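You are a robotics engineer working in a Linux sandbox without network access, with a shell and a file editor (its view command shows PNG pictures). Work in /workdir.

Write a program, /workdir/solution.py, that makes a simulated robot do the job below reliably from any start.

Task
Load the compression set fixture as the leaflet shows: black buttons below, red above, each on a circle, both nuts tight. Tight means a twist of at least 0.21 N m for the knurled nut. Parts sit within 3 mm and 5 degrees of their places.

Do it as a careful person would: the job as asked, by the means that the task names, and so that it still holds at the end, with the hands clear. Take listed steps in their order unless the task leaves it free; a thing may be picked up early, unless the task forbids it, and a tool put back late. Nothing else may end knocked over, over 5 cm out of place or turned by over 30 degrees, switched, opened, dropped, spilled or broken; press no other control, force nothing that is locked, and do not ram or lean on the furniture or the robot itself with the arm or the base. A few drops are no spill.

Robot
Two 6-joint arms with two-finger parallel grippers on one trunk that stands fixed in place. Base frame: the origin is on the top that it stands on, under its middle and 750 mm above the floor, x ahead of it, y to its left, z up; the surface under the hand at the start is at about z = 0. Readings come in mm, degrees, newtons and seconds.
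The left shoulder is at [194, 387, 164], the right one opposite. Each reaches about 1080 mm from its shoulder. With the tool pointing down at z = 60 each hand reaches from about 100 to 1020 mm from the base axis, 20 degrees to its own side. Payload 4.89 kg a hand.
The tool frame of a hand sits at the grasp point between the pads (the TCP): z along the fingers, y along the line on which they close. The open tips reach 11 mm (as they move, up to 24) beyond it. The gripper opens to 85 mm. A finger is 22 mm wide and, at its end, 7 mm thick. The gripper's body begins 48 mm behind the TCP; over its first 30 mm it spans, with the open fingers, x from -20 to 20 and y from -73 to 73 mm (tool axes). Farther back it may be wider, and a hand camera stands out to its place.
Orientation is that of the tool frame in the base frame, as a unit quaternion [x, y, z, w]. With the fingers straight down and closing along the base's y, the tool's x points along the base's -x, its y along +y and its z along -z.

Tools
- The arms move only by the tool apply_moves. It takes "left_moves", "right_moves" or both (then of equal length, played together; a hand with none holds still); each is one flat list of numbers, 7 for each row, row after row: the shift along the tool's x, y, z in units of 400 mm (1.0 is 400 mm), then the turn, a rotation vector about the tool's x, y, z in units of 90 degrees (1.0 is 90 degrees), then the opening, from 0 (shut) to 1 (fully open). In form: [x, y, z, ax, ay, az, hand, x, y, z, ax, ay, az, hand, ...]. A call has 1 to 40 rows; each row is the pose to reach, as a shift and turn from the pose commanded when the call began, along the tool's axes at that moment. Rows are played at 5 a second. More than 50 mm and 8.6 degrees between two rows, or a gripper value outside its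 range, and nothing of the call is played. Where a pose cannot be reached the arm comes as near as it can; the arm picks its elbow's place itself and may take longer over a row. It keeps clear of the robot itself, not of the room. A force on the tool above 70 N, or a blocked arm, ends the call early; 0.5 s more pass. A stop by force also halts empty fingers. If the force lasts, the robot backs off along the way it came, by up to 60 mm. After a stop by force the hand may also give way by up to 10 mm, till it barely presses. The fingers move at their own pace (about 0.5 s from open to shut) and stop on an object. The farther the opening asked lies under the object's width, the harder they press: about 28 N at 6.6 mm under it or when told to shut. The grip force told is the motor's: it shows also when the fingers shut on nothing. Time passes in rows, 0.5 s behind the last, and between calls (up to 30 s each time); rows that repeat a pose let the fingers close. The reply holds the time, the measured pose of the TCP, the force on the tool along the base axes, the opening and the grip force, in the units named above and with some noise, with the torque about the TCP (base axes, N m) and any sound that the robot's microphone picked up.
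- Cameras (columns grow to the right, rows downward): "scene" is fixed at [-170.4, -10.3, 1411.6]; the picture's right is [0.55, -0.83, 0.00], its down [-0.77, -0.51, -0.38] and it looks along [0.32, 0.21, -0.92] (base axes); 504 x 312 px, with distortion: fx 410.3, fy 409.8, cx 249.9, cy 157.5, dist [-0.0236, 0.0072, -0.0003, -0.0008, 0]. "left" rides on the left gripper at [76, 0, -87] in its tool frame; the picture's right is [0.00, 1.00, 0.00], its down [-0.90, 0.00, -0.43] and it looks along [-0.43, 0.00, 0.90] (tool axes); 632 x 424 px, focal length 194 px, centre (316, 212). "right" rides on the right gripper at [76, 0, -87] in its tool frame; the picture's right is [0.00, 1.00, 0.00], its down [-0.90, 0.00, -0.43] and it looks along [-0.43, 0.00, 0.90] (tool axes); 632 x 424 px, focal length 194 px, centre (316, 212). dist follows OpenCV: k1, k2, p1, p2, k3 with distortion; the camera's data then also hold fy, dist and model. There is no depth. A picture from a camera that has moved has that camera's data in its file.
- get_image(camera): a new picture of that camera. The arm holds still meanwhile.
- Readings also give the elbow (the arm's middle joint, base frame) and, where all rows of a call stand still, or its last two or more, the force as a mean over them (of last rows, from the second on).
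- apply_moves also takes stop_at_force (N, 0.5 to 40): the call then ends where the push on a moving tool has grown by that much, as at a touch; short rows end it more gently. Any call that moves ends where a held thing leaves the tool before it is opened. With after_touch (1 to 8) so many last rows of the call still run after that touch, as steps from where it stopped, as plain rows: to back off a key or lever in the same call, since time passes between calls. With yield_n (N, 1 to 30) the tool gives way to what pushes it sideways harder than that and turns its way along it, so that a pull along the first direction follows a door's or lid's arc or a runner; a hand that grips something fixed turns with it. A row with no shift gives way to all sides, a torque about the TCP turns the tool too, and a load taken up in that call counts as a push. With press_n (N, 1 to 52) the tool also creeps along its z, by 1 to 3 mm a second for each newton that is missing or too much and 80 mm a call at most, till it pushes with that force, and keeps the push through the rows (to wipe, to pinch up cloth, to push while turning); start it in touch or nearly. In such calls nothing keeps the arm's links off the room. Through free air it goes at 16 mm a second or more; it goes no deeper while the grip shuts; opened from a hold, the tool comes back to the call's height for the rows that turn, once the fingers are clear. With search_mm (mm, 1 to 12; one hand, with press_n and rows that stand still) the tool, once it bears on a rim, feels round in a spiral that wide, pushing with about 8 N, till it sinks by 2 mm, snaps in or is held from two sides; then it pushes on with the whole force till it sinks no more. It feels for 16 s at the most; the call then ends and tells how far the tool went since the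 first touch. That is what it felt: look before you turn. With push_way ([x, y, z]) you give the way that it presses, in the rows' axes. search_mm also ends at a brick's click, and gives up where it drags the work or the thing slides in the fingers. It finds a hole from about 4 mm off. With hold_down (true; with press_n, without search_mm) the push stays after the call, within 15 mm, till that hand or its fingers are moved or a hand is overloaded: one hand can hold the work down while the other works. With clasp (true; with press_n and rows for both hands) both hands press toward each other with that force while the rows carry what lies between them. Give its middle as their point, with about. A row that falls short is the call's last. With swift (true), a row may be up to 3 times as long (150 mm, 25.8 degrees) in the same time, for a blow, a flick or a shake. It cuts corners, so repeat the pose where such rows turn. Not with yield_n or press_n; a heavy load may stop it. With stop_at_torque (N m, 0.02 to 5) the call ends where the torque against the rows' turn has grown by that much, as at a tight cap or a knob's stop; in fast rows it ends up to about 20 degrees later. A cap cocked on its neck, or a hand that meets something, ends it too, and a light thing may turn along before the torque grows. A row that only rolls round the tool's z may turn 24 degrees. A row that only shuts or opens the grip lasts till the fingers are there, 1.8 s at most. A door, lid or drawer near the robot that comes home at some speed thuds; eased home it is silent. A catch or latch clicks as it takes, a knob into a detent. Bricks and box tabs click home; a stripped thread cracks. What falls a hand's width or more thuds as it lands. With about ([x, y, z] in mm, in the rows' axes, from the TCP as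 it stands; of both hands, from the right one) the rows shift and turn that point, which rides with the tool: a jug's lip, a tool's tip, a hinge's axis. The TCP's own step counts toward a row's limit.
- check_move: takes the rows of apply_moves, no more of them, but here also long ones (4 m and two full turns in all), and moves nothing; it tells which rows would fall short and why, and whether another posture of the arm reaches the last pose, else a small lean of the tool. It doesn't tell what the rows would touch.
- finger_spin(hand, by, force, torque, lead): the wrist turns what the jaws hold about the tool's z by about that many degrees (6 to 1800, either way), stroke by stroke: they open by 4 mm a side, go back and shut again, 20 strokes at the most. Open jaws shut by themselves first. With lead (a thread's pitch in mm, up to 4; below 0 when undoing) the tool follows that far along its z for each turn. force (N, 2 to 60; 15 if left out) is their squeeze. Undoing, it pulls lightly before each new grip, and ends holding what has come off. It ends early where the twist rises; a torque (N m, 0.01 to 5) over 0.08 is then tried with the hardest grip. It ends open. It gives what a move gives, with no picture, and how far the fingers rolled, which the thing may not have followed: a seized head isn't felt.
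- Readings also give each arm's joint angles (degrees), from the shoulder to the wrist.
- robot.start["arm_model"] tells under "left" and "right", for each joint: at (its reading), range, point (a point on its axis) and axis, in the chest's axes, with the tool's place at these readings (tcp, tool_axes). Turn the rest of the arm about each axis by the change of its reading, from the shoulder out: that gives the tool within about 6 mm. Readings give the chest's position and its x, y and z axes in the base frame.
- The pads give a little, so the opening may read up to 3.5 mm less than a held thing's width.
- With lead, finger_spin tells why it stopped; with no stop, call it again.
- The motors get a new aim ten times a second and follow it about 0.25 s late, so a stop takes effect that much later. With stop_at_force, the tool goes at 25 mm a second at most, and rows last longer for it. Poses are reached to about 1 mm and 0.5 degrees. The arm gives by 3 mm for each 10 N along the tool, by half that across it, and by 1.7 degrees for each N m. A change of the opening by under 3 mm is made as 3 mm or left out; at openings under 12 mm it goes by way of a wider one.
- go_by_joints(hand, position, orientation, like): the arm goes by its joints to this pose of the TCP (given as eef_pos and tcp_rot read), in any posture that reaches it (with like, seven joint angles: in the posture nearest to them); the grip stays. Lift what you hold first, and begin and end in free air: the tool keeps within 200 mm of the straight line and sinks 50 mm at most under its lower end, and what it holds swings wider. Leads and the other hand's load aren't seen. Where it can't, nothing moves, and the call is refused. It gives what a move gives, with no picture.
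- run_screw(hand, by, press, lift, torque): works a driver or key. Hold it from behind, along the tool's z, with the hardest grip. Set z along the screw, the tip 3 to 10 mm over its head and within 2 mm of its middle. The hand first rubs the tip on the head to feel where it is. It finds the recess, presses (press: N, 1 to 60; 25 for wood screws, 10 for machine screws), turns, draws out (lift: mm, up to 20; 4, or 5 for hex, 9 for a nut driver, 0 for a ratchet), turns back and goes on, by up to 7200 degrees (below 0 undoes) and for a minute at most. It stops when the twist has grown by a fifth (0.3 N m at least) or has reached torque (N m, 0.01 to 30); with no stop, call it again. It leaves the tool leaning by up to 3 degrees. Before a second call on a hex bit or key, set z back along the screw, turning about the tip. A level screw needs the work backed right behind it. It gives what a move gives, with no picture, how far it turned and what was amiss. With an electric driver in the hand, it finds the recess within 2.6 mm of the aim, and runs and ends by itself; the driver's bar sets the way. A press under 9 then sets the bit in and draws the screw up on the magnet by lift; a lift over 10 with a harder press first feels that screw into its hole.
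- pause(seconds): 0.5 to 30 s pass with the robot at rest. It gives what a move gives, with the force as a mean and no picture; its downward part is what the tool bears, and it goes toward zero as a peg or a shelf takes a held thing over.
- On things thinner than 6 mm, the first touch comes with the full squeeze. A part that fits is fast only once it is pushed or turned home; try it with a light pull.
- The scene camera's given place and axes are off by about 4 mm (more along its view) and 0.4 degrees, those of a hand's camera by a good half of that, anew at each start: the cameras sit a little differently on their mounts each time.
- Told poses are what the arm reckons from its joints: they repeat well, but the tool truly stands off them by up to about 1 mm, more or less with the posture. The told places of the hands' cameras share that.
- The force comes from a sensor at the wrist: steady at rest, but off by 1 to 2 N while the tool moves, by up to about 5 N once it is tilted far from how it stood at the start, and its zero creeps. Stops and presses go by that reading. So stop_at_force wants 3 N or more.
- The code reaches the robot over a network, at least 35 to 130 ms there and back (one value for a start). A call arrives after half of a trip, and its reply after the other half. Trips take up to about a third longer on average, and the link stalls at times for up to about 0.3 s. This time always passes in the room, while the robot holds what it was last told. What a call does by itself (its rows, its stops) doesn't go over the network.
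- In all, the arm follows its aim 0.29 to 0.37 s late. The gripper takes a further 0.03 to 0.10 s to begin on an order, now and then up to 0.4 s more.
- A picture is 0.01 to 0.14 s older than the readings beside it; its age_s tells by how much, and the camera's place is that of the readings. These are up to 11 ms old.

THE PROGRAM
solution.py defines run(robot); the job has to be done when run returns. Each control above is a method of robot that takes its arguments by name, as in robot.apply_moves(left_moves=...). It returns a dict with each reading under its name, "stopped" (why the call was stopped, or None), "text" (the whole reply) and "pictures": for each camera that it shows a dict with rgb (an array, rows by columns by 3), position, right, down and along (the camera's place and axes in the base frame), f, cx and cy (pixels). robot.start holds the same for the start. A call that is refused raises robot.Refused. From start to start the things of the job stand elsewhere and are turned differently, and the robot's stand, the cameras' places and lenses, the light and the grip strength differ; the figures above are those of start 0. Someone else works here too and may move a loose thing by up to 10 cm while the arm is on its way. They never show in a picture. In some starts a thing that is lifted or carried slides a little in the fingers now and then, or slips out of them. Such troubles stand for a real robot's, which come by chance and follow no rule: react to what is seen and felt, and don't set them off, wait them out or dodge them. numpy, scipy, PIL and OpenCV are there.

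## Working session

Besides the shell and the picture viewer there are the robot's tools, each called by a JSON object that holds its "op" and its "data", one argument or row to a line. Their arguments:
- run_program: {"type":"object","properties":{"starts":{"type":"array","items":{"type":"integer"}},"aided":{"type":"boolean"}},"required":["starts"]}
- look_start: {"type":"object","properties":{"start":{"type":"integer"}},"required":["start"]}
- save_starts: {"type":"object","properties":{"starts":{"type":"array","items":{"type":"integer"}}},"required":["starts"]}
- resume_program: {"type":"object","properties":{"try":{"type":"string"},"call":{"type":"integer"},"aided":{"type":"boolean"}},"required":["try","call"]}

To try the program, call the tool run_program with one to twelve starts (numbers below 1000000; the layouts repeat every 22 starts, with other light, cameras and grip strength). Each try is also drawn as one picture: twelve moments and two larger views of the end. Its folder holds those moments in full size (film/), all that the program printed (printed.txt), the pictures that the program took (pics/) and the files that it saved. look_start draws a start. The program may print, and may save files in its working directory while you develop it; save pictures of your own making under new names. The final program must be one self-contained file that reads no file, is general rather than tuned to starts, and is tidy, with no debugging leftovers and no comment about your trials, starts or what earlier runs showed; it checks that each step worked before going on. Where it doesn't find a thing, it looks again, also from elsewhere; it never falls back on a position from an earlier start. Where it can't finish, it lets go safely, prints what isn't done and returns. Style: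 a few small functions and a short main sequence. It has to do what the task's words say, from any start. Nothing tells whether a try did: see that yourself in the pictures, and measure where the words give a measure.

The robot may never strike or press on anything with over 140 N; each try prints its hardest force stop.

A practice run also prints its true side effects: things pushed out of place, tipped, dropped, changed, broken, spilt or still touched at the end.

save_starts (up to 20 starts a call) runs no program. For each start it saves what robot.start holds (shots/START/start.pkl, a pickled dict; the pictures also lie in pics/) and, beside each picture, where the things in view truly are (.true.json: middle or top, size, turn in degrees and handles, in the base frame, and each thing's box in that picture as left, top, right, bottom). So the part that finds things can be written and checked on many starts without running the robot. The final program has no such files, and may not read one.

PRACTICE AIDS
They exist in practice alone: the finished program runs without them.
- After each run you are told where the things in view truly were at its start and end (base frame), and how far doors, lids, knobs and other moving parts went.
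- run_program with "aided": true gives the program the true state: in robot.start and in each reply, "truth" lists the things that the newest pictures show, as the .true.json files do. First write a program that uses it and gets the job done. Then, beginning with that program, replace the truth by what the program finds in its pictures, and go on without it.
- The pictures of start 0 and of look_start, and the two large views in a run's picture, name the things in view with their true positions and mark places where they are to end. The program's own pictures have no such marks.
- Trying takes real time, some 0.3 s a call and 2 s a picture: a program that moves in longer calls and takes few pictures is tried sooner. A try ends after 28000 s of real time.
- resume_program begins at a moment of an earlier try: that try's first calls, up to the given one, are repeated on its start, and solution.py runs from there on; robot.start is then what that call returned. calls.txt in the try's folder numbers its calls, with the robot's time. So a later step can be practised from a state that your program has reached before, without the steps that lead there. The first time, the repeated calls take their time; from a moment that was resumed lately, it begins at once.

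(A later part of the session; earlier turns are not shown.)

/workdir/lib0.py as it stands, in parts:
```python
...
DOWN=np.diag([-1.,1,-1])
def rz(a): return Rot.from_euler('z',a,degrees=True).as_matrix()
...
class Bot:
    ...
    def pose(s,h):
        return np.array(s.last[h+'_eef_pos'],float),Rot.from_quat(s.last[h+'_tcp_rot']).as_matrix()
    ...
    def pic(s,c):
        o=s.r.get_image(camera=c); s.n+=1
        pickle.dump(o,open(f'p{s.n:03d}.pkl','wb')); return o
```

```bash
cd /workdir; ls -R runs/003_start0; cut -c1-420 runs/003_start0/printed.txt; cat runs/003_start0/calls.txt | cut -c1-200
```

```text
runs/003_start0:
calls.txt
film
film.png
p001.pkl
p002.pkl
p003.pkl
p004.pkl
p005.pkl
p006.pkl
p007.pkl
p008.pkl
p009.pkl
p010.pkl
p011.pkl
pics
printed.txt
solution.py

runs/003_start0/film:
00_0s.png
01_0s.png
02_5s.png
03_5s.png
04_5s.png
05_10s.png
06_10s.png
07_15s.png
08_15s.png
09_15s.png
10_18s.png
11_18s.png

runs/003_start0/pics:
000_left.json
000_left.png
000_right.json
000_right.png
000_scene.json
000_scene.png
002_right.json
002_right.png
004_right.json
004_right.png
007_right.json
007_right.png
009_right.json
009_right.png
011_right.json
011_right.png
013_right.json
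013_right.png
016_right.json
016_right.png
018_right.json
018_right.png
020_right.json
020_right.png
022_right.json
022_right.png
025_right.json
025_right.png
[{'name': 'fixture base', 'centre': [290.0, 245.0, 34.0], 'size': [200.0, 80.0, 68.0], 'yaw': -90.0, 'tilt': 0, 'foot_top_z': [0.0, 68.0]}, {'name': 'set button', 'centre': [137.0, 277.0, 6.0], 'size': [29.0, 29.0, 12.0], 'yaw': 77.0, 'tilt': 0, 'foot_top_z': [0.0, 13.0]}, {'name': 'set button', 'centre': [466.0, -18.0, 6.0], 'size': [29.0, 29.0, 12.0], 'yaw': -141.0, 'tilt': 0, 'foot_top_z': [0.0, 13.0]}, {'name': '
move right [430 160 260] -> [429.6, 160.0, 260.1] None [2.0, 0.3, 0.1] 85.2 0.0 [60.7, 24.4, 0.0, 97.7, 156.9, 135.5, 45.8] []
time: 2.1
left_eef_pos: [282.1, 761.4, 304.2]
left_tcp_rot: [0.0, 1.0, 0.0, 0.0]
left_contact_force: [0.0, 0.1, 0.1]
left_ft_torque: [-0.01, 0.01, 0.0]
left_opening: 85.2
left_grip_force: 0.1
left_joint angles: [-76.2, -14.5, 0.0, 108.8, 94.3, 90.0, -76.2]
left_elbow: [40.9, 314.9, 576.0]
right_eef_pos: [429.6, 160.0, 260.1]
right_tcp_rot: [0.0, 0.887, -0.001, 0.461]
right_contact_force: [2.0, 0.3, 0.1]
right_ft_torque: [-0.04, 0.18, -0.03]
right_opening: 85.2
right_grip_force: 0.0
right_joint angles: [60.7, 24.4, 0.0, 97.7, 156.9, 135.5, 45.8]
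right_elbow: [140.0, -263.0, 551.1]
right joints allow a turn about the tool's z of: [130.0, -220.0]
chest position: [-0.0, -0.1, 164.0]
chest axes: [[1.0, 0.0, 0.0], [0.0, 1.0, 0.0], [0.0, 0.0, 1.0]]
dict_keys(['stopped', 'text', 'time', 'left_eef_pos', 'left_tcp_rot', 'left_contact_force', 'left_ft_torque', 'left_opening', 'left_grip_force', 'left_joint angles', 'left_elbow', 'right_eef_pos', 'right_tcp_rot', 'right_contact_force', 'right_ft_torque', 'right_opening', 'right_grip_force', 'right_joint angles', 'right_elbow', "right joints allow a turn about the tool's z of", 'chest position', 'chest axes', 'truth'
taken
dict_keys(['stopped', 'text', 'taken', 'truth', 'pictures'])
move right [520 160 240] -> [520.6, 160.1, 240.1] None [1.5, -0.2, 0.1] 85.2 0.0 [53.5, 30.8, 0.0, 92.2, 163.2, 131.1, 37.9] []
move right [520 260 240] -> [519.8, 259.7, 239.7] None [1.7, -0.2, -0.4] 85.2 0.0 [58.4, 41.3, 0.0, 73.7, 152.1, 134.5, 43.0] []
move right [520 360 240] -> [519.3, 359.9, 240.4] None [2.2, -0.3, 0.2] 85.2 0.0 [62.1, 54.6, 0.0, 48.2, 136.5, 136.5, 47.2] []
move right [470 360 160] -> [495.0, 359.9, 199.8] None [2.2, -0.1, 0.1] 85.2 0.1 [63.7, 54.8, 0.0, 53.7, 141.3, 137.2, 48.8] []
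move right [470 260 160] -> [494.3, 359.4, 199.8] None [2.1, -0.1, -0.1] 85.2 0.1 [63.7, 54.7, 0.0, 53.9, 141.2, 137.2, 48.9] []
move right [470 160 160] -> [494.3, 359.4, 199.7] None [2.1, 0.1, 0.0] 85.2 0.0 [63.7, 54.7, 0.0, 53.9, 141.2, 137.2, 48.9] []
move right [330 245 150] -> [494.3, 359.4, 199.7] None [2.0, 0.0, -0.2] 85.2 0.1 [63.7, 54.7, 0.0, 53.9, 141.2, 137.2, 48.9] []
move right [330 245 100] -> [494.4, 359.4, 199.7] None [2.1, -0.2, 0.1] 85.2 0.0 [63.7, 54.7, 0.0, 53.9, 141.2, 137.2, 48.9] []
move right [400  20  60] -> [399.8, 19.6, 58.8] None [0.2, 0.1, 0.0] 85.2 0.0 [38.2, 20.2, 0.0, 111.9, 132.5, 89.7, 38.2] []
move right [ 250 -100  200] -> [250.7, -99.5, 200.8] None [-0.7, 0.6, 0.1] 85.2 0.1 [38.2, -16.6, 0.0, 125.7, 108.8, 90.0, 38.2] []
[{'name': 'fixture base', 'centre': [290.0, 245.0, 34.0], 'size': [200.0, 80.0, 68.0], 'yaw': -90.0, 'tilt': 0, 'foot_top_z': [0.0, 68.0]}, {'name': 'set button', 'centre': [137.0, 277.0, 6.0], 'size': [29.0, 29.0, 12.0], 'yaw': 77.0, 'tilt': 0, 'foot_top_z': [0.0, 13.0]}, {'name': 'set button', 'centre': [466.0, -18.0, 6.0], 'size': [29.0, 29.0, 12.0], 'yaw': -141.0, 'tilt': 0, 'foot_top_z': [0.0, 13.0]}, {'name': '
{'stopped': None, 'text': 'right hand would fall short: row 8, 9, 10, 11, 12, 13, 14, 15 (row 8: the arm would meet the other arm; short by 15.0 mm and 0.0 degrees; no clear posture reaches the last pose from here)', 'right hand would fall short': 'row 8, 9, 10, 11, 12, 13, 14, 15 (row 8: the arm would meet the other arm; short by 15.0 mm and 0.0 degrees; no clear posture reaches the last pose from here)', 'truth': [
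1 2.1 s apply_moves
2 2.3 s get_image
3 3.7 s apply_moves
4 3.8 s get_image
5 5.2 s apply_moves
6 5.3 s get_image
7 6.7 s apply_moves
8 6.9 s get_image
9 8.1 s apply_moves
10 8.2 s get_image
11 9.2 s apply_moves
12 9.3 s get_image
13 10.3 s apply_moves
14 10.4 s get_image
15 11.4 s apply_moves
16 11.6 s get_image
17 12.6 s apply_moves
18 12.7 s get_image
19 15.3 s apply_moves
20 15.4 s get_image
21 17.4 s apply_moves
22 17.5 s get_image
23 17.7 s check_move
```

View /workdir/runs/003_start0/film.png

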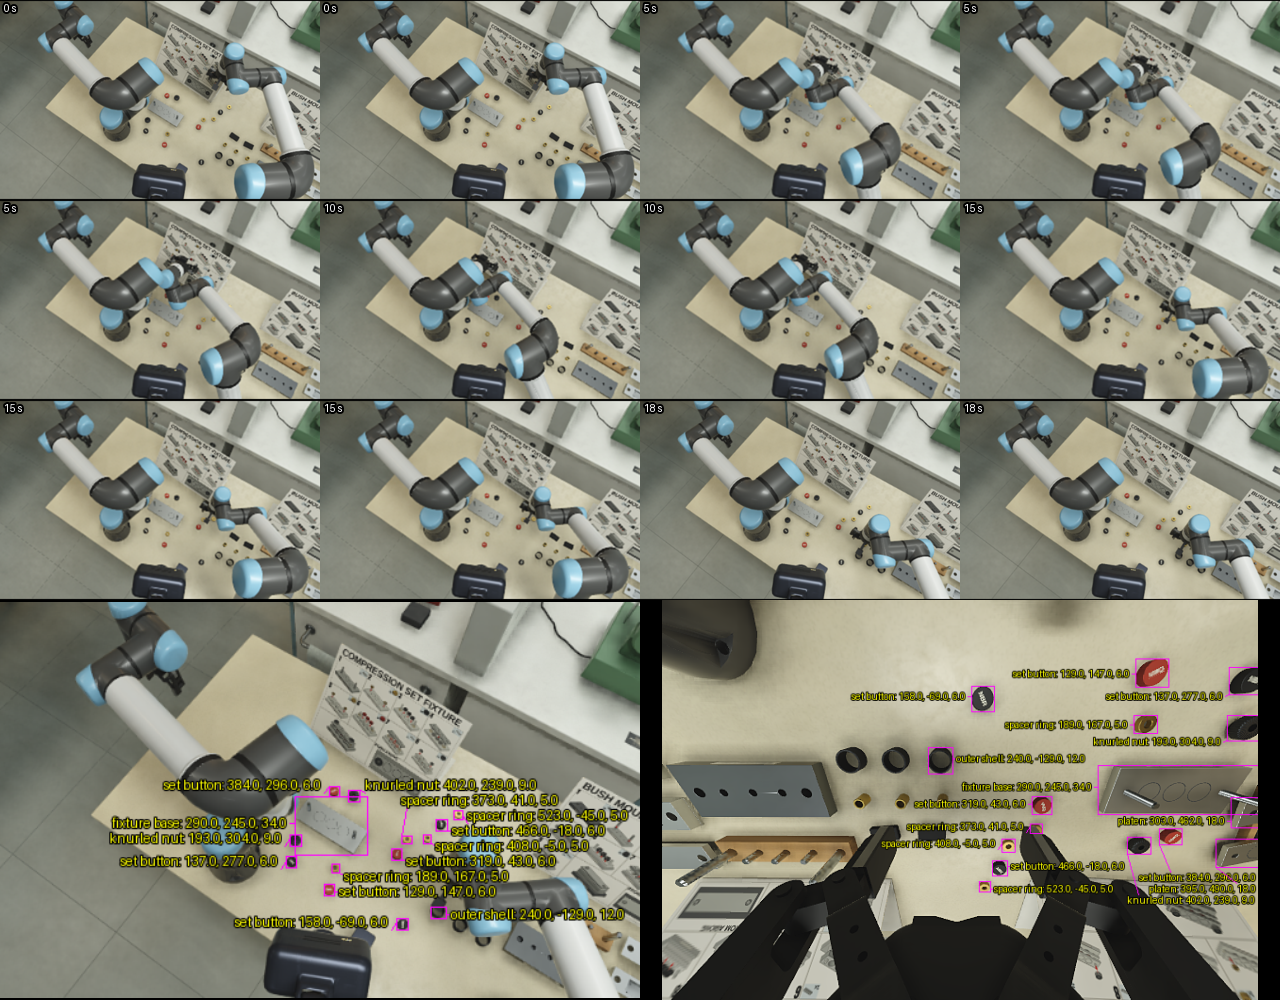

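```bash
cd /workdir; python3 -c "
import cv2,numpy as np
ims=[cv2.imread(f'runs/003_start0/pics/{n}_right.png')[::-1,::-1] for n in ['004','007','009','011']]
cv2.imwrite('v/a.png',cv2.resize(np.vstack([np.hstack(ims[:2]),np.hstack(ims[2:])]),None,fx=1.5,fy=1.5,interpolation=cv2.INTER_CUBIC))
"
```

```text
(no output)
```

View /workdir/v/a.png

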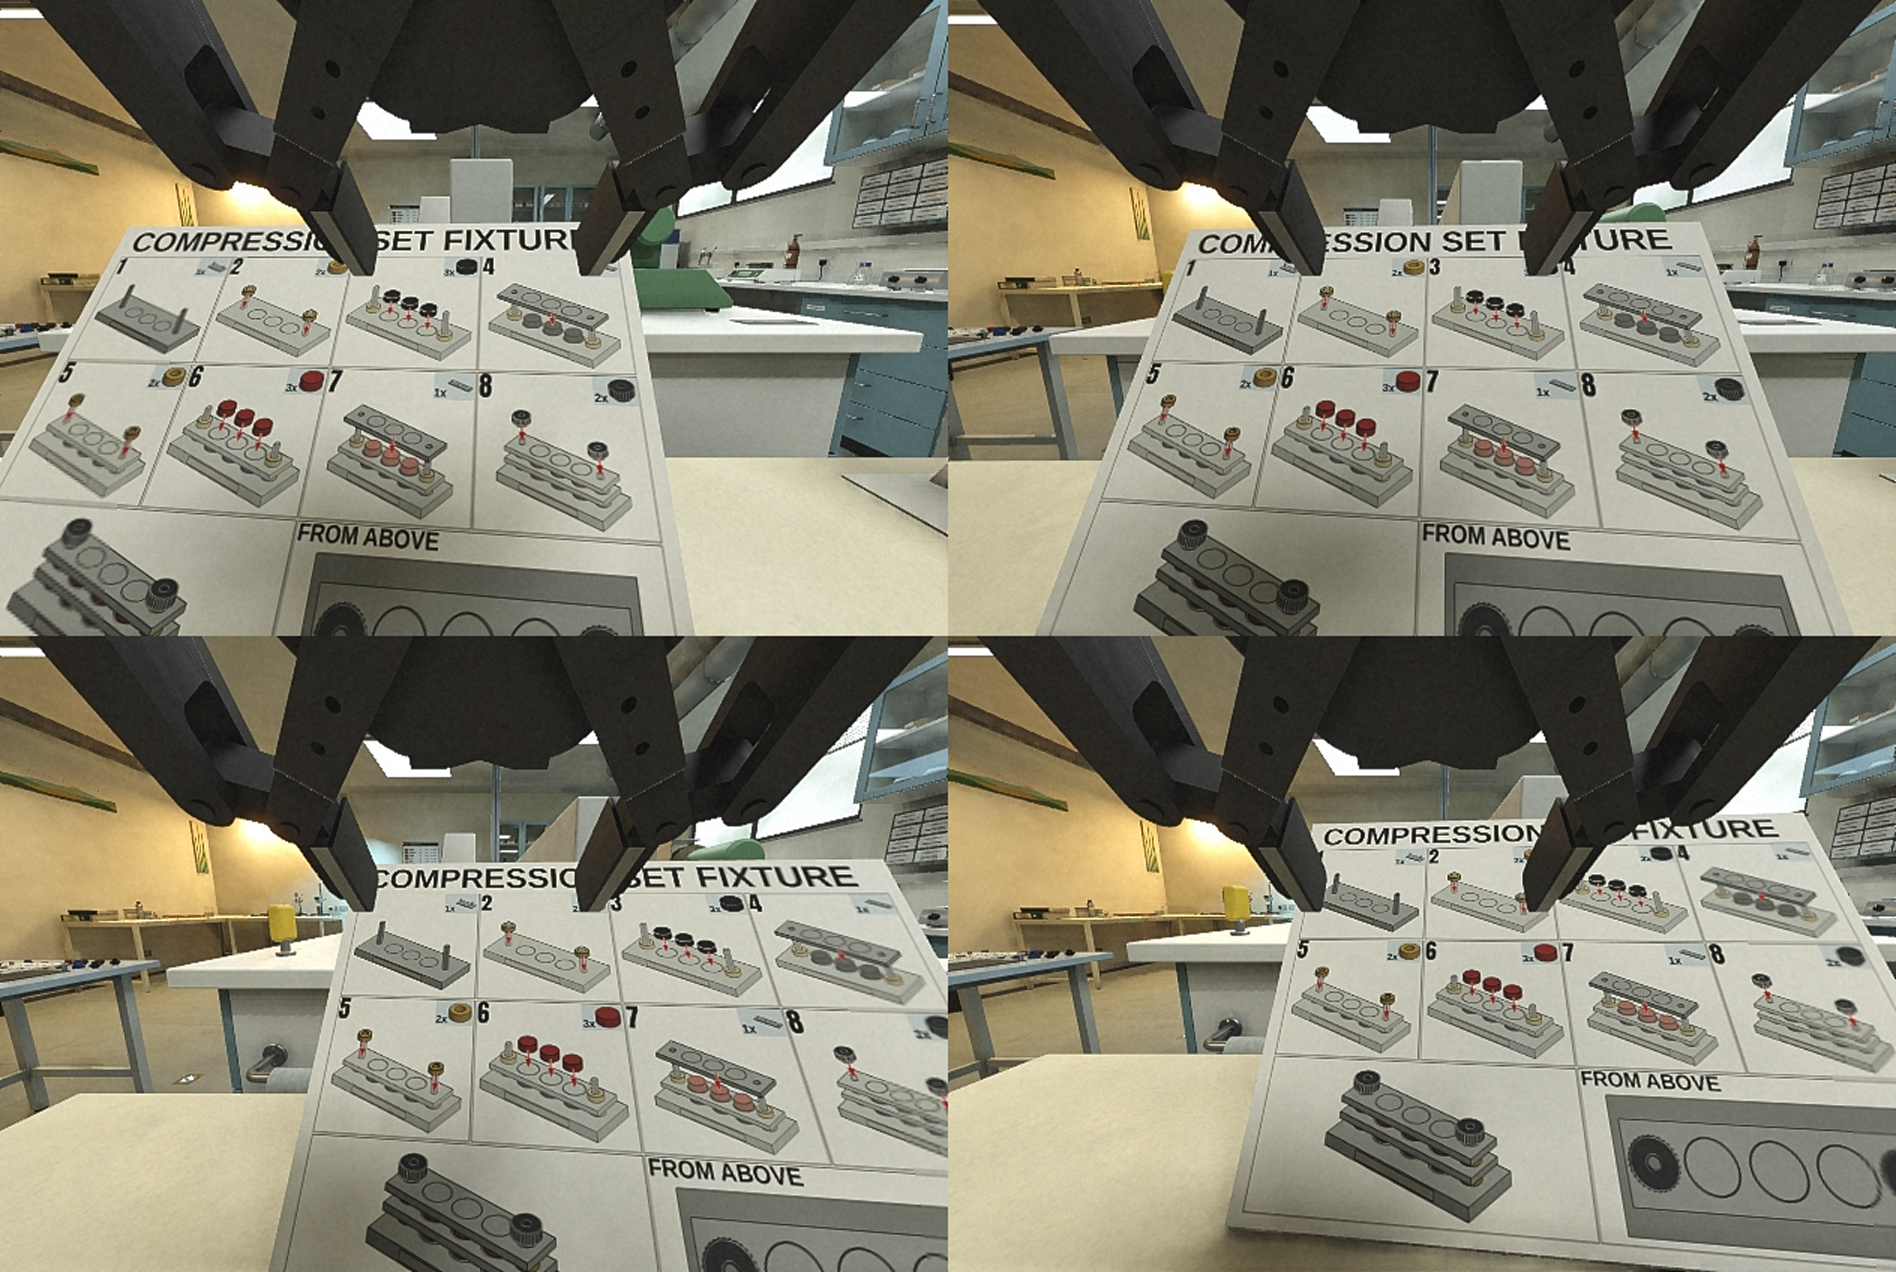

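```bash
cd /workdir
cat >> lib0.py <<'E'
BASE={'left':np.array([60.,420]),'right':np.array([60.,-420])}
SG={'left':-1,'right':1}
def heading(h,p):
    d=np.array(p[:2])-BASE[h]; r=np.hypot(*d)
    return np.degrees(np.arctan2(d[1],d[0])-SG[h]*np.arcsin(min(1,134/r)))
def polar(h,hd,r,z):
    a=np.radians(hd)+SG[h]*np.arcsin(134/r)
    return np.array([*(BASE[h]+r*np.array([np.cos(a),np.sin(a)])),z])
def torows(b,h,poses):
    p0,R0=b.pose(h)
    return [float(x) for p,R in poses for x in [*(R0.T@(np.array(p)-p0)/400),*(Rot.from_matrix(R0.T@R).as_rotvec(degrees=True)/90),b.grip[h]]]
def swing(b,h,hd,r,z,rel):
    p0,R0=b.pose(h); q=b.last[h+'_joint angles']
    a=np.array([SG[h]*q[0],np.hypot(*(p0[:2]-BASE[h])),p0[2],-SG[h]*q[6]]); e=np.array([hd,r,z,rel])
    d=e-a
    n=int(max(1,np.ceil(abs(d[0]+d[3])/7.5),np.ceil(np.linalg.norm([np.radians(d[0])*max(a[1],r),1.3*d[1],d[2]])/42)))
    ps=[(polar(h,*v[:3]),rz(v[0]+v[3])@DOWN) for v in [a+d*k/n for k in range(1,n+1)]]
    for i in range(0,n,20):
        o=b.r.apply_moves(**{h+'_moves':torows(b,h,ps[i:i+20])}); b.last.update(o)
    print('swing',h,np.round(ps[-1][0]),o[h+'_eef_pos'],o['stopped'],o[h+'_joint angles'])
def goto(b,h,p,yaw):
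    hd=heading(h,p); swing(b,h,hd,np.hypot(*(np.array(p[:2])-BASE[h])),p[2],(yaw-hd+180)%360-180)
E
cat lib0.py - > solution.py <<'E'
import re
def first(o):
    m=re.search(r'\(row (\d+): ([^;]*)',o['text'])
    return (int(m[1])-1,m[2]) if m else (None,o['text'][:80])
def run(robot):
    b=Bot(robot)
    swing(b,'right',0,400,400,0)
    swing(b,'left',60,400,320,0); b.pic('left')
    for rel in [0,-60,-120,-170,60,120,170]:
        swing(b,'left',60,350,320,rel)
        for z in [15,70,130,250]:
            rs=list(range(350,135,-8))
            o=robot.check_move(left_moves=torows(b,'left',[(polar('left',60,r,z),rz(60+rel)@DOWN) for r in rs]))
            k,w=first(o); print('LMIN',rel,z,rs[k] if k is not None else None,w)
    swing(b,'left',60,350,320,0)
    goto(b,'left',[370,480,130],17); b.pic('left')
    goto(b,'left',[395,490,70],107); b.pic('left')
    goto(b,'left',[395,490,300],107)
    swing(b,'left',165,350,400,0); b.pic('left'); b.pic('scene')
    for yaw in [0,-60,60,120,180,240]:
        goto(b,'right',[350,200,200],yaw)
        for z in [15,130]:
          for a in [-120,-90,-45,0]:
            rs=list(range(260,70,-8))
            ps=[([350,150,z],rz(yaw)@DOWN)]+[([60+r*np.cos(np.radians(a)),420+r*np.sin(np.radians(a)),z],rz(yaw)@DOWN) for r in rs]
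            k,w=first(robot.check_move(right_moves=torows(b,'right',ps))); print('RNEAR',yaw,z,a,rs[k-1] if k else k,w)
    goto(b,'right',[350,200,200],0)
    for z in [15,70,130,200,300]:
        rs=list(range(780,950,5))
        k,w=first(robot.check_move(right_moves=torows(b,'right',[(polar('right',55,r,z),DOWN) for r in rs]))); print('RMAX',z,rs[k],w)
    for y in [0,100,-80]:
      for z in [15,130,300]:
        rs=list(range(300,-80,-10))
        k,w=first(robot.check_move(right_moves=torows(b,'right',[([r,y,z],DOWN) for r in rs]))); print('POLE',y,z,rs[k] if k is not None else k,w)
    goto(b,'right',[330,245,150],0); b.pic('right')
    goto(b,'right',[330,245,90],0); b.pic('right')
    goto(b,'right',[290,170,100],0); b.pic('right')
    goto(b,'right',[290,170,100],90); b.pic('right')
    goto(b,'right',[350,170,100],0)
    goto(b,'right',[350,170,35],0); b.pic('right')
    goto(b,'right',[420,250,50],0); b.pic('right')
    goto(b,'right',[420,20,45],0); b.pic('right')
    goto(b,'right',[300,0,250],180); b.pic('right')
E
```

```text
(no output)
```

{"op": "run_program", "data": {
  "starts": [0],
  "aided": true
}}

```text
start 0: the program ran to its end; ended at 110 s after 137 calls; force stops 0; side effects: none; picture: runs/004_start0/film.png
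truly, at the start (base frame, mm): fixture base middle [290.0, 245.0, 34.0], turned -90.0 degrees; set button middle [137.0, 277.0, 6.0], turned 77.0 degrees; set button middle [466.0, -18.0, 6.0], turned -141.0 degrees; set button middle [158.0, -69.0, 6.0], turned 26.0 degrees; spacer ring middle [408.0, -5.0, 5.0], turned -12.0 degrees; spacer ring middle [523.0, -45.0, 5.0], turned -114.0 degrees; platen middle [303.0, 462.0, 18.0], turned -73.0 degrees; set button middle [384.0, 296.0, 6.0], turned 155.0 degrees; set button middle [129.0, 147.0, 6.0], turned 118.0 degrees; set button middle [319.0, 43.0, 6.0], turned 23.0 degrees; spacer ring middle [189.0, 167.0, 5.0], turned 136.0 degrees; spacer ring middle [373.0, 41.0, 5.0], turned -45.0 degrees; platen middle [395.0, 490.0, 18.0], turned -73.0 degrees; knurled nut middle [193.0, 304.0, 9.0], turned -124.0 degrees; knurled nut middle [402.0, 239.0, 9.0], turned 7.0 degrees; leaflet middle [599.0, 259.0, 133.0], turned -94.0 degrees
truly, at the end (base frame, mm): fixture base middle [290.0, 245.0, 34.0], turned -90.0 degrees; set button middle [137.0, 277.0, 6.0], turned 77.0 degrees; set button middle [466.0, -18.0, 6.0], turned -141.0 degrees; set button middle [158.0, -69.0, 6.0], turned 26.0 degrees; spacer ring middle [408.0, -5.0, 5.0], turned -12.0 degrees; platen middle [303.0, 462.0, 18.0], turned -73.0 degrees; set button middle [384.0, 296.0, 6.0], turned 155.0 degrees; set button middle [129.0, 147.0, 6.0], turned 118.0 degrees; set button middle [319.0, 43.0, 6.0], turned 23.0 degrees; spacer ring middle [189.0, 167.0, 5.0], turned 136.0 degrees; spacer ring middle [373.0, 41.0, 5.0], turned -45.0 degrees; platen middle [395.0, 490.0, 18.0], turned -73.0 degrees; knurled nut middle [193.0, 304.0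, 9.0], turned -124.0 degrees; knurled nut middle [402.0, 239.0, 9.0], turned 7.0 degrees; inner tube middle [310.0, -129.0, 12.0], turned -90.0 degrees; outer shell middle [240.0, -129.0, 12.0], turned -90.0 degrees
ther arm
RNEAR 180 130 -90 140 the arm would meet the other arm
RNEAR 180 130 -45 124 the arm would meet the other arm
RNEAR 180 130 0 132 the arm would meet the other arm
swing right [350. 200. 200.] [350.1, 200.1, 200.3] None [53.6, 27.1, 0.0, 77.6, 104.3, 90.0, 173.4]
RNEAR 240 15 -120 260 joint 6 at its end (1 is at the shoulder)
RNEAR 240 15 -90 260 joint 6 at its end (1 is at the shoulder)
RNEAR 240 15 -45 260 joint 6 at its end (1 is at the shoulder)
RNEAR 240 15 0 260 joint 6 at its end (1 is at the shoulder)
RNEAR 240 130 -120 260 joint 6 at its end (1 is at the shoulder)
RNEAR 240 130 -90 260 joint 6 at its end (1 is at the shoulder)
RNEAR 240 130 -45 260 joint 6 at its end (1 is at the shoulder)
RNEAR 240 130 0 260 joint 6 at its end (1 is at the shoulder)
swing right [350. 200. 200.] [350.4, 199.6, 200.0] None [53.6, 26.8, 0.0, 78.3, 105.3, 89.9, 53.4]
RMAX 15 930 joint 3 at its end (1 is at the shoulder)
RMAX 70 920 joint 3 at its end (1 is at the shoulder)
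RMAX 130 905 joint 3 at its end (1 is at the shoulder)
RMAX 200 885 joint 3 at its end (1 is at the shoulder)
RMAX 300 840 joint 3 at its end (1 is at the shoulder)
POLE 0 15 100 the arm would meet the robot's body
POLE 0 130 80 the arm would meet the robot's body
POLE 0 300 40 the arm would meet the robot's body
POLE 100 15 40 the arm would meet the robot's body
POLE 100 130 0 the arm would meet the robot's body
POLE 100 300 -50 the arm would meet the robot's body
POLE -80 15 50 the arm would meet the robot's body
POLE -80 130 10 the arm would meet the robot's body
POLE -80 300 -30 the arm would meet the robot's body
swing right [330. 245. 150.] [329.5, 244.7, 149.9] None [57.1, 33.5, 0.0, 75.2, 108.4, 89.8, 57.0]
swing right [330. 245.  90.] [330.5, 245.2, 90.3] None [57.2, 36.6, 0.0, 79.7, 116.4, 90.1, 57.1]
swing right [290. 170. 100.] [289.9, 170.1, 100.2] None [56.5, 25.6, 0.0, 96.0, 122.0, 90.1, 56.5]
swing right [290. 170. 100.] [289.6, 169.9, 100.2] None [56.6, 25.9, 0.0, 95.4, 120.9, 90.3, -33.2]
swing right [350. 170. 100.] [350.1, 170.3, 99.8] None [51.9, 28.6, 0.0, 91.2, 119.9, 89.5, 51.9]
swing right [350. 170.  35.] [350.3, 169.8, 34.8] None [52.0, 33.6, 0.0, 94.3, 127.7, 90.0, 52.1]
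swing right [420. 250.  50.] [419.4, 249.8, 49.9] None [51.7, 44.4, 0.0, 72.3, 116.9, 90.2, 51.7]
swing right [420.  20.  45.] [421.1, 19.8, 45.5] None [37.0, 23.1, 0.0, 109.9, 133.0, 90.0, 37.0]
swing right [300.   0. 250.] [300.4, -0.0, 249.9] None [44.1, -2.1, 0.0, 106.4, 104.5, 90.0, -135.7]
```

```bash
cd /workdir; grep -E "LMIN|RNEAR" runs/004_start0/printed.txt | grep -v "RNEAR 240" | sed 's/the arm would meet //' | paste - - - - ; grep "swing left" runs/004_start0/printed.txt | tail -5; ls runs/004_start0/pics/*.png; cat > mont.py <<'E'
import cv2,numpy as np,sys
def mont(ims,out,cols=2,s=1.):
    ims=[cv2.imread(i) if isinstance(i,str) else i for i in ims]
    H=max(i.shape[0] for i in ims);W=max(i.shape[1] for i in ims)
    ims=[cv2.copyMakeBorder(i,0,H-i.shape[0],0,W-i.shape[1],cv2.BORDER_CONSTANT) for i in ims]
    while len(ims)%cols: ims.append(ims[0]*0)
    m=np.vstack([np.hstack(ims[i:i+cols]) for i in range(0,len(ims),cols)])
    cv2.imwrite(out,cv2.resize(m,None,fx=s,fy=s,interpolation=cv2.INTER_CUBIC if s>1 else cv2.INTER_AREA))
if __name__=='__main__': mont(sys.argv[3:],'v/a.png',int(sys.argv[1]),float(sys.argv[2]))
E
python3 mont.py 3 1 $(ls runs/004_start0/pics/*.png | grep -v 000_)
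```

```text
LMIN 0 15 254 the robot's body	LMIN 0 70 222 the robot's body	LMIN 0 130 198 the robot's body	LMIN 0 250 182 the robot's body
LMIN -60 15 254 the robot's body	LMIN -60 70 198 the robot's body	LMIN -60 130 198 the robot's body	LMIN -60 250 182 the robot's body
LMIN -120 15 254 the robot's body	LMIN -120 70 198 the robot's body	LMIN -120 130 198 the robot's body	LMIN -120 250 182 the robot's body
LMIN -170 15 254 the robot's body	LMIN -170 70 198 the robot's body	LMIN -170 130 190 the robot's body	LMIN -170 250 182 the robot's body
LMIN 60 15 254 the robot's body	LMIN 60 70 198 the robot's body	LMIN 60 130 198 the robot's body	LMIN 60 250 182 the robot's body
LMIN 120 15 254 the robot's body	LMIN 120 70 198 the robot's body	LMIN 120 130 198 the robot's body	LMIN 120 250 182 the robot's body
LMIN 170 15 254 the robot's body	LMIN 170 70 190 the robot's body	LMIN 170 130 190 the robot's body	LMIN 170 250 182 the robot's body
RNEAR 0 15 -120 156 the robot's body	RNEAR 0 15 -90 164 the robot's body	RNEAR 0 15 -45 132 the robot's body	RNEAR 0 15 0 164 the other arm
RNEAR 0 130 -120 132 the other arm	RNEAR 0 130 -90 140 the other arm	RNEAR 0 130 -45 124 the other arm	RNEAR 0 130 0 164 the other arm
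RNEAR -60 15 -120 164 the robot's body	RNEAR -60 15 -90 148 the other arm	RNEAR -60 15 -45 164 the other arm	RNEAR -60 15 0 156 the robot's body
RNEAR -60 130 -120 132 the other arm	RNEAR -60 130 -90 124 the other arm	RNEAR -60 130 -45 148 the other arm	RNEAR -60 130 0 172 the other arm
RNEAR 60 15 -120 124 the other arm	RNEAR 60 15 -90 132 the robot's body	RNEAR 60 15 -45 172 the robot's body	RNEAR 60 15 0 164 the robot's body
RNEAR 60 130 -120 100 the other arm	RNEAR 60 130 -90 108 the other arm	RNEAR 60 130 -45 140 the other arm	RNEAR 60 130 0 148 the other arm
RNEAR 120 15 -120 164 the robot's body	RNEAR 120 15 -90 132 the robot's body	RNEAR 120 15 -45 124 the other arm	RNEAR 120 15 0 156 the robot's body
RNEAR 120 130 -120 132 the other arm	RNEAR 120 130 -90 100 the other arm	RNEAR 120 130 -45 116 the other arm	RNEAR 120 130 0 140 the other arm
RNEAR 180 15 -120 148 the robot's body	RNEAR 180 15 -90 164 the robot's body	RNEAR 180 15 -45 140 the robot's body	RNEAR 180 15 0 148 the robot's body
RNEAR 180 130 -120 132 the other arm	RNEAR 180 130 -90 140 the other arm	RNEAR 180 130 -45 124 the other arm	RNEAR 180 130 0 132 the other arm
swing left [338. 633. 320.] [338.0, 633.0, 320.4] None [-59.9, -23.3, 0.0, 112.1, 88.7, 90.0, -0.2]
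swing left [370. 480. 130.] [369.3, 480.2, 129.2] None [-35.9, -21.8, 0.0, 140.3, 118.4, 90.3, -18.5]
swing left [395. 490.  70.] [395.6, 490.2, 70.2] None [-34.8, -9.1, 0.0, 143.0, 133.9, 90.1, 72.0]
swing left [395. 490. 300.] [394.8, 489.6, 299.7] None [-34.8, -24.8, 0.0, 116.0, 91.5, 90.0, 72.0]
swing left [-218.  633.  400.] [-217.7, 632.2, 401.5] None [-165.2, -22.3, 0.0, 99.7, 77.7, 90.0, 0.0]
runs/004_start0/pics/000_left.png
runs/004_start0/pics/000_right.png
runs/004_start0/pics/000_scene.png
runs/004_start0/pics/004_left.png
runs/004_start0/pics/048_left.png
runs/004_start0/pics/051_left.png
runs/004_start0/pics/055_left.png
runs/004_start0/pics/056_scene.png
runs/004_start0/pics/134_right.png
runs/004_start0/pics/136_right.png
runs/004_start0/pics/139_right.png
runs/004_start0/pics/141_right.png
runs/004_start0/pics/145_right.png
runs/004_start0/pics/147_right.png
runs/004_start0/pics/150_right.png
runs/004_start0/pics/154_right.png
```

View /workdir/v/a.png

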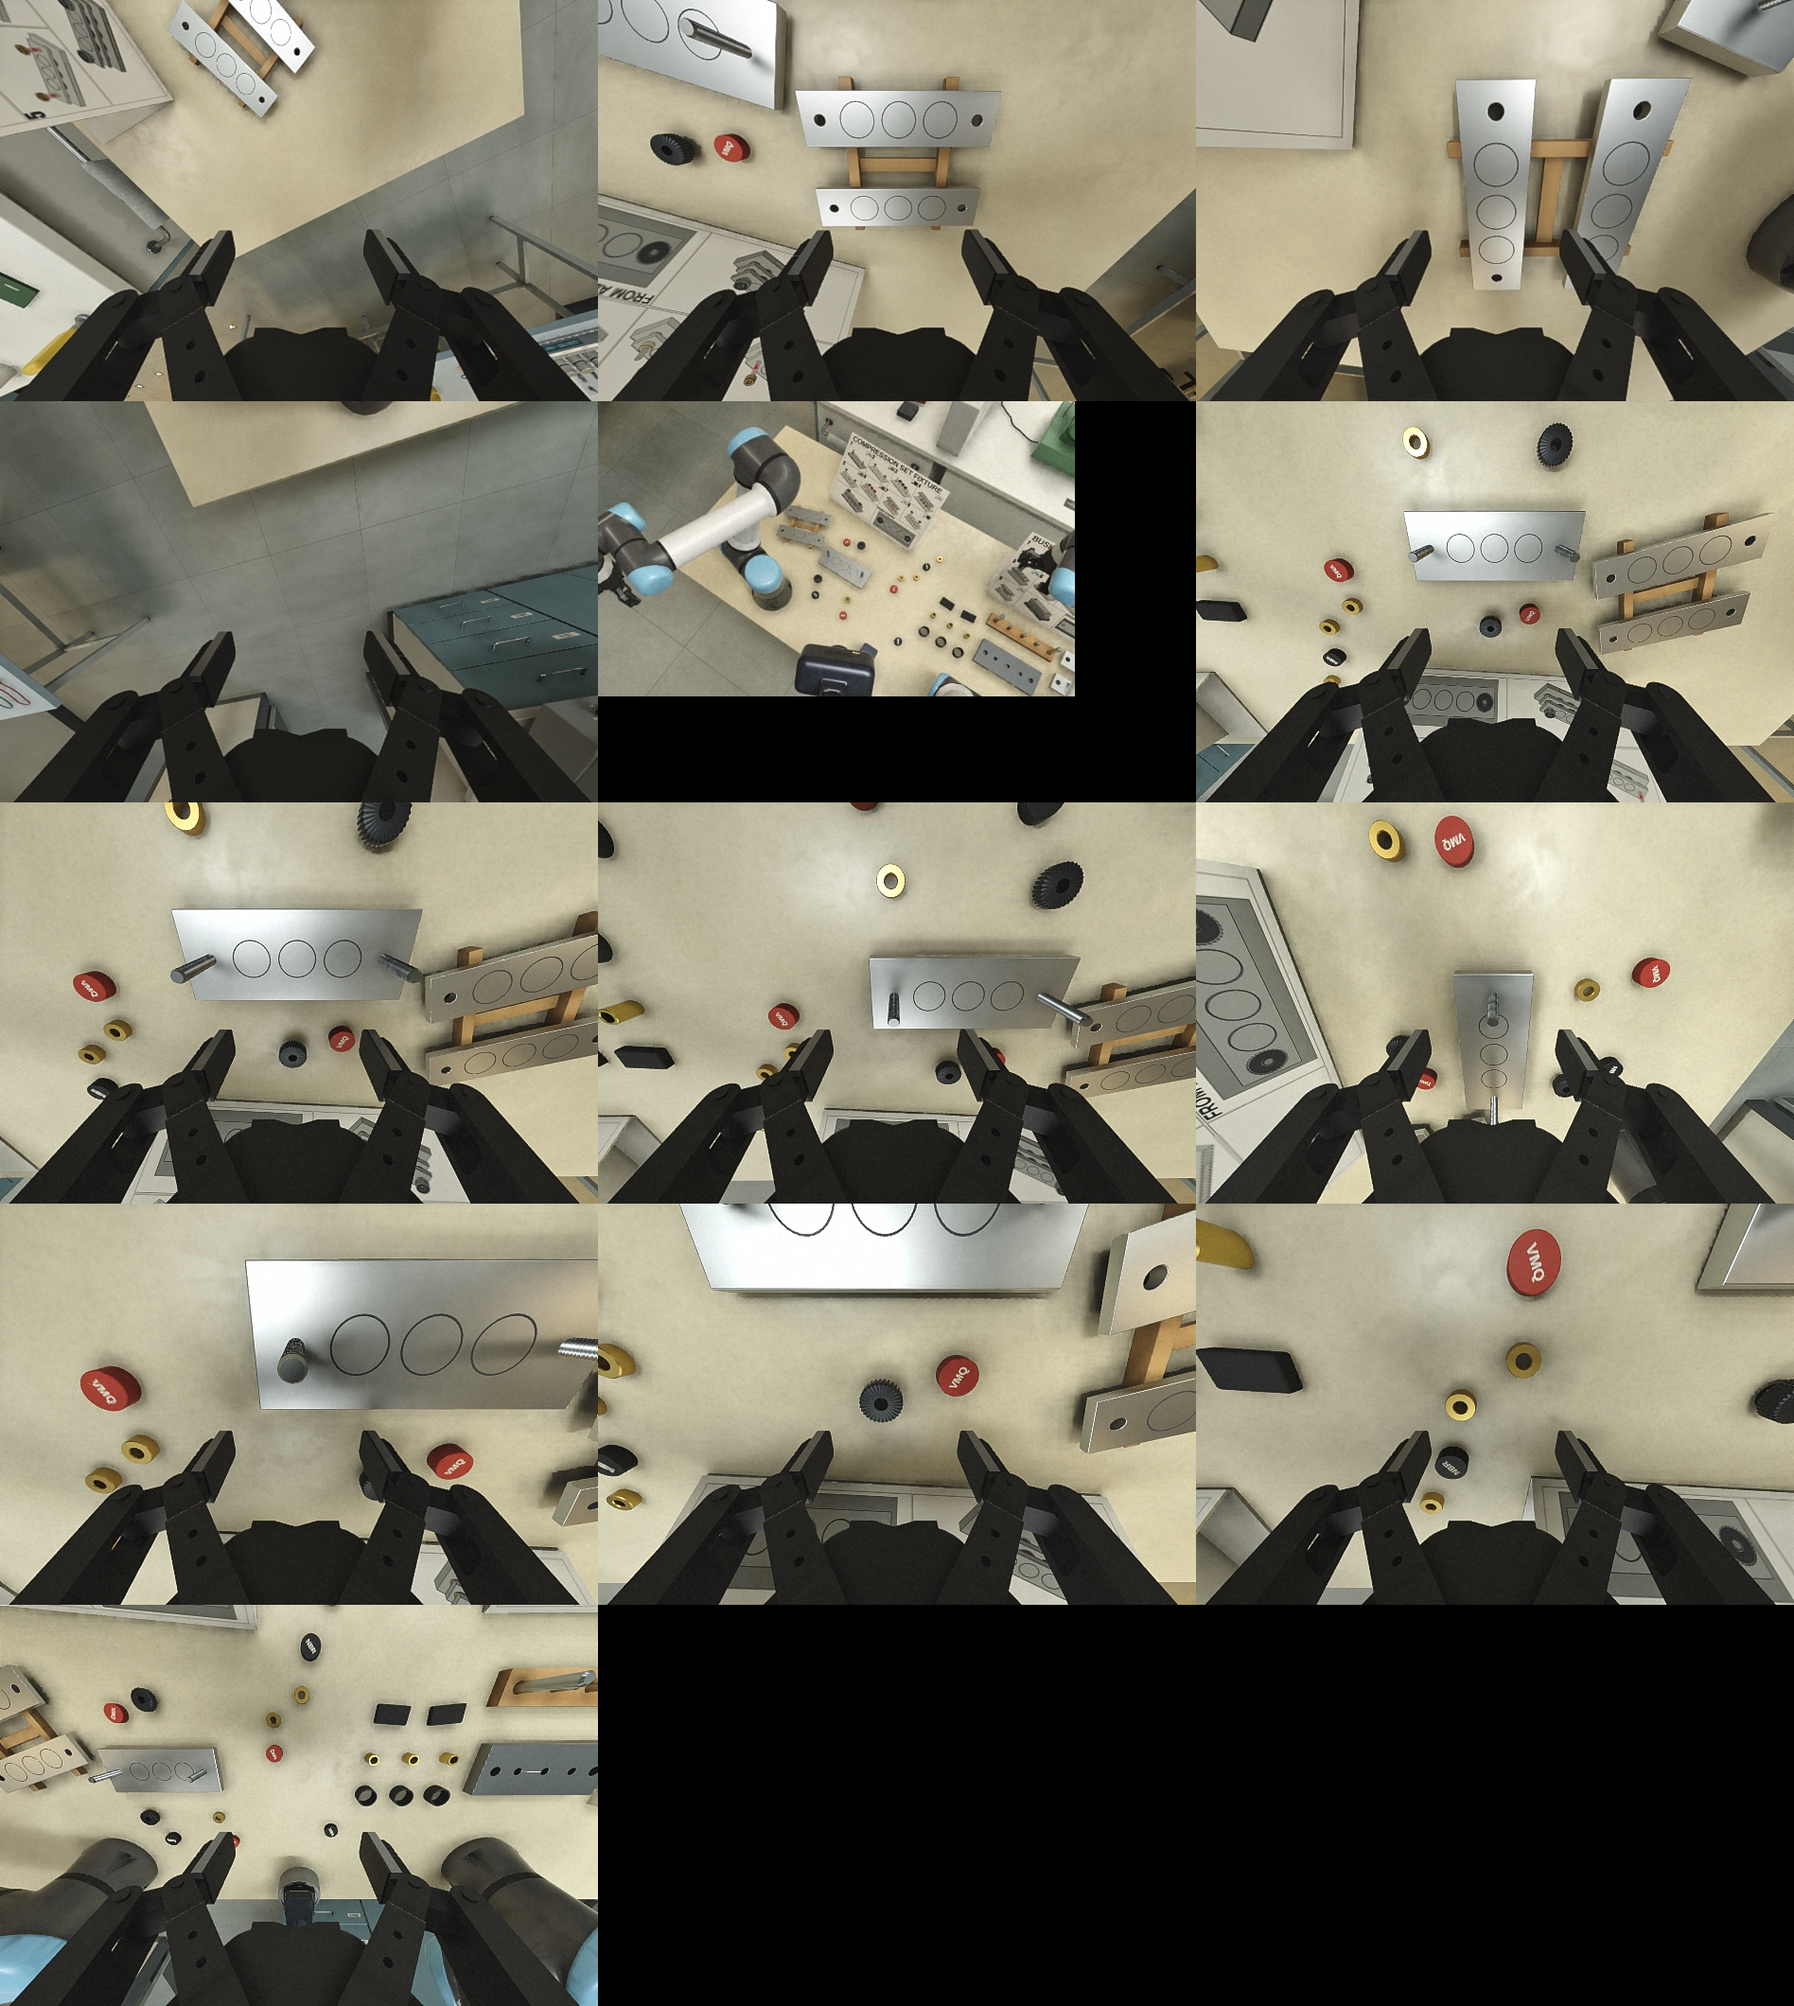

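```bash
cd /workdir; python3 -c "
import pickle,numpy as np
from scipy.spatial.transform import Rotation as Rot
np.set_printoptions(suppress=True,precision=3)
for s in range(22):
    d=pickle.load(open(f'shots/{s}/start.pkl','rb'))
    for h in ['left','right'][s%2:s%2+1]:
        p=d['pictures'][h]; R=Rot.from_quat(d[h+'_tcp_rot']).as_matrix()
        print(s,h,p['rgb'].shape,p['f'],p['cx'],p['cy'],p.get('dist'),p.get('model'),(R.T@(p['position']-d[h+'_eef_pos'])).round(1),R.T@p['along'],R.T@p['right'],d['arm_model'][h]['point'][0],d[h+'_joint angles'][5])
"; python3 mont.py 4 0.7 $(for i in 1 2 3 4 5 6 7 8 9 10 11 12 13 14 15 16; do echo shots/$i/pics/000_right.png; done)
```

```text
0 left (424, 632, 3) 193.9 316.0 212.0 None None [ 75.6  -1.  -85.8] [-0.429  0.002  0.903] [-0.     1.    -0.002] [60.0, 420.0, 0.0] 90.0
1 right (424, 632, 3) 193.9 316.0 212.0 None None [ 75.3  -1.2 -87.7] [-0.431  0.001  0.903] [ 0.     1.    -0.001] [60.0, -420.0, 0.0] 90.0
2 left (424, 632, 3) 193.9 316.0 212.0 None None [ 76.6   0.3 -86.1] [-0.431 -0.001  0.902] [-0.     1.     0.001] [60.0, 420.0, 0.0] 90.0
3 right (424, 632, 3) 193.9 316.0 212.0 None None [ 76.6   0.4 -87.6] [-0.43   0.001  0.903] [ 0.     1.    -0.001] [60.0, -420.0, 0.0] 90.0
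4 left (424, 632, 3) 193.9 316.0 212.0 None None [ 74.4   0.2 -85.7] [-0.43   0.001  0.903] [ 0.001  1.    -0.001] [60.0, 420.0, 0.0] 90.0
5 right (424, 632, 3) 193.9 316.0 212.0 None None [ 74.9  -0.8 -87.7] [-0.431  0.001  0.903] [ 0.  1. -0.] [60.0, -420.0, 0.0] 90.0
6 left (424, 632, 3) 193.9 316.0 212.0 None None [ 76.6  -1.  -85.6] [-0.43   0.002  0.903] [ 0.     1.    -0.002] [60.0, 420.0, 0.0] 90.0
7 right (424, 632, 3) 193.9 316.0 212.0 None None [ 76.6  -0.7 -87.7] [-0.431  0.001  0.902] [ 0.     1.    -0.001] [60.0, -420.0, 0.0] 90.0
8 left (424, 632, 3) 193.9 316.0 212.0 None None [ 75.9   0.7 -84.8] [-0.429 -0.002  0.903] [-0.003  1.     0.001] [60.0, 420.0, 0.0] 90.0
9 right (424, 632, 3) 193.9 316.0 212.0 None None [ 75.1  -1.  -87.4] [-0.43   0.     0.903] [-0.001  1.    -0.001] [60.0, -420.0, 0.0] 90.0
10 left (424, 632, 3) 193.9 316.0 212.0 None None [ 76.1   1.3 -85.3] [-0.43  -0.001  0.903] [-0.001  1.     0.   ] [60.0, 420.0, 0.0] 90.1
11 right (424, 632, 3) 193.9 316.0 212.0 None None [ 76.4   0.4 -87.6] [-0.43  -0.002  0.903] [0.001 1.    0.002] [60.0, -420.0, 0.0] 90.0
12 left (424, 632, 3) 193.9 316.0 212.0 None None [ 76.2  -0.4 -86.1] [-0.43   0.001  0.903] [ 0.     1.    -0.001] [60.0, 420.0, 0.0] 90.0
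13 right (424, 632, 3) 193.9 316.0 212.0 None None [ 75.2  -1.  -87.6] [-0.432 -0.001  0.902] [-0.001  1.     0.   ] [60.0, -420.0, 0.0] 90.0
14 left (424, 632, 3) 193.9 316.0 212.0 None None [ 74.4  -0.1 -85.5] [-0.43  -0.     0.903] [0.001 1.    0.001] [60.0, 420.0, 0.0] 90.0
15 right (424, 632, 3) 193.9 316.0 212.0 None None [ 75.1   1.1 -87.3] [-0.431  0.002  0.902] [ 0.002  1.    -0.001] [60.0, -420.0, 0.0] 90.0
16 left (424, 632, 3) 193.9 316.0 212.0 None None [ 76.4   0.7 -85.5] [-0.43   0.     0.903] [ 0.  1. -0.] [60.0, 420.0, 0.0] 90.0
17 right (424, 632, 3) 193.9 316.0 212.0 None None [ 76.2   0.7 -87.6] [-0.429  0.     0.903] [-0.001  1.    -0.001] [60.0, -420.0, 0.0] 90.0
18 left (424, 632, 3) 193.9 316.0 212.0 None None [ 75.9  -0.9 -86.2] [-0.431 -0.     0.902] [-0.001  1.     0.   ] [60.0, 420.0, 0.0] 90.0
19 right (424, 632, 3) 193.9 316.0 212.0 None None [ 74.7  -0.7 -87.6] [-0.43   0.     0.903] [ 0.  1. -0.] [60.0, -420.0, 0.0] 90.0
20 left (424, 632, 3) 193.9 316.0 212.0 None None [ 75.8  -0.8 -86. ] [-0.431  0.     0.902] [-0.001  1.    -0.001] [60.0, 420.0, 0.0] 90.0
21 right (424, 632, 3) 193.9 316.0 212.0 None None [ 74.1   0.2 -87.4] [-0.428 -0.001  0.904] [-0.     1.     0.001] [60.0, -420.0, 0.0] 90.0
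```

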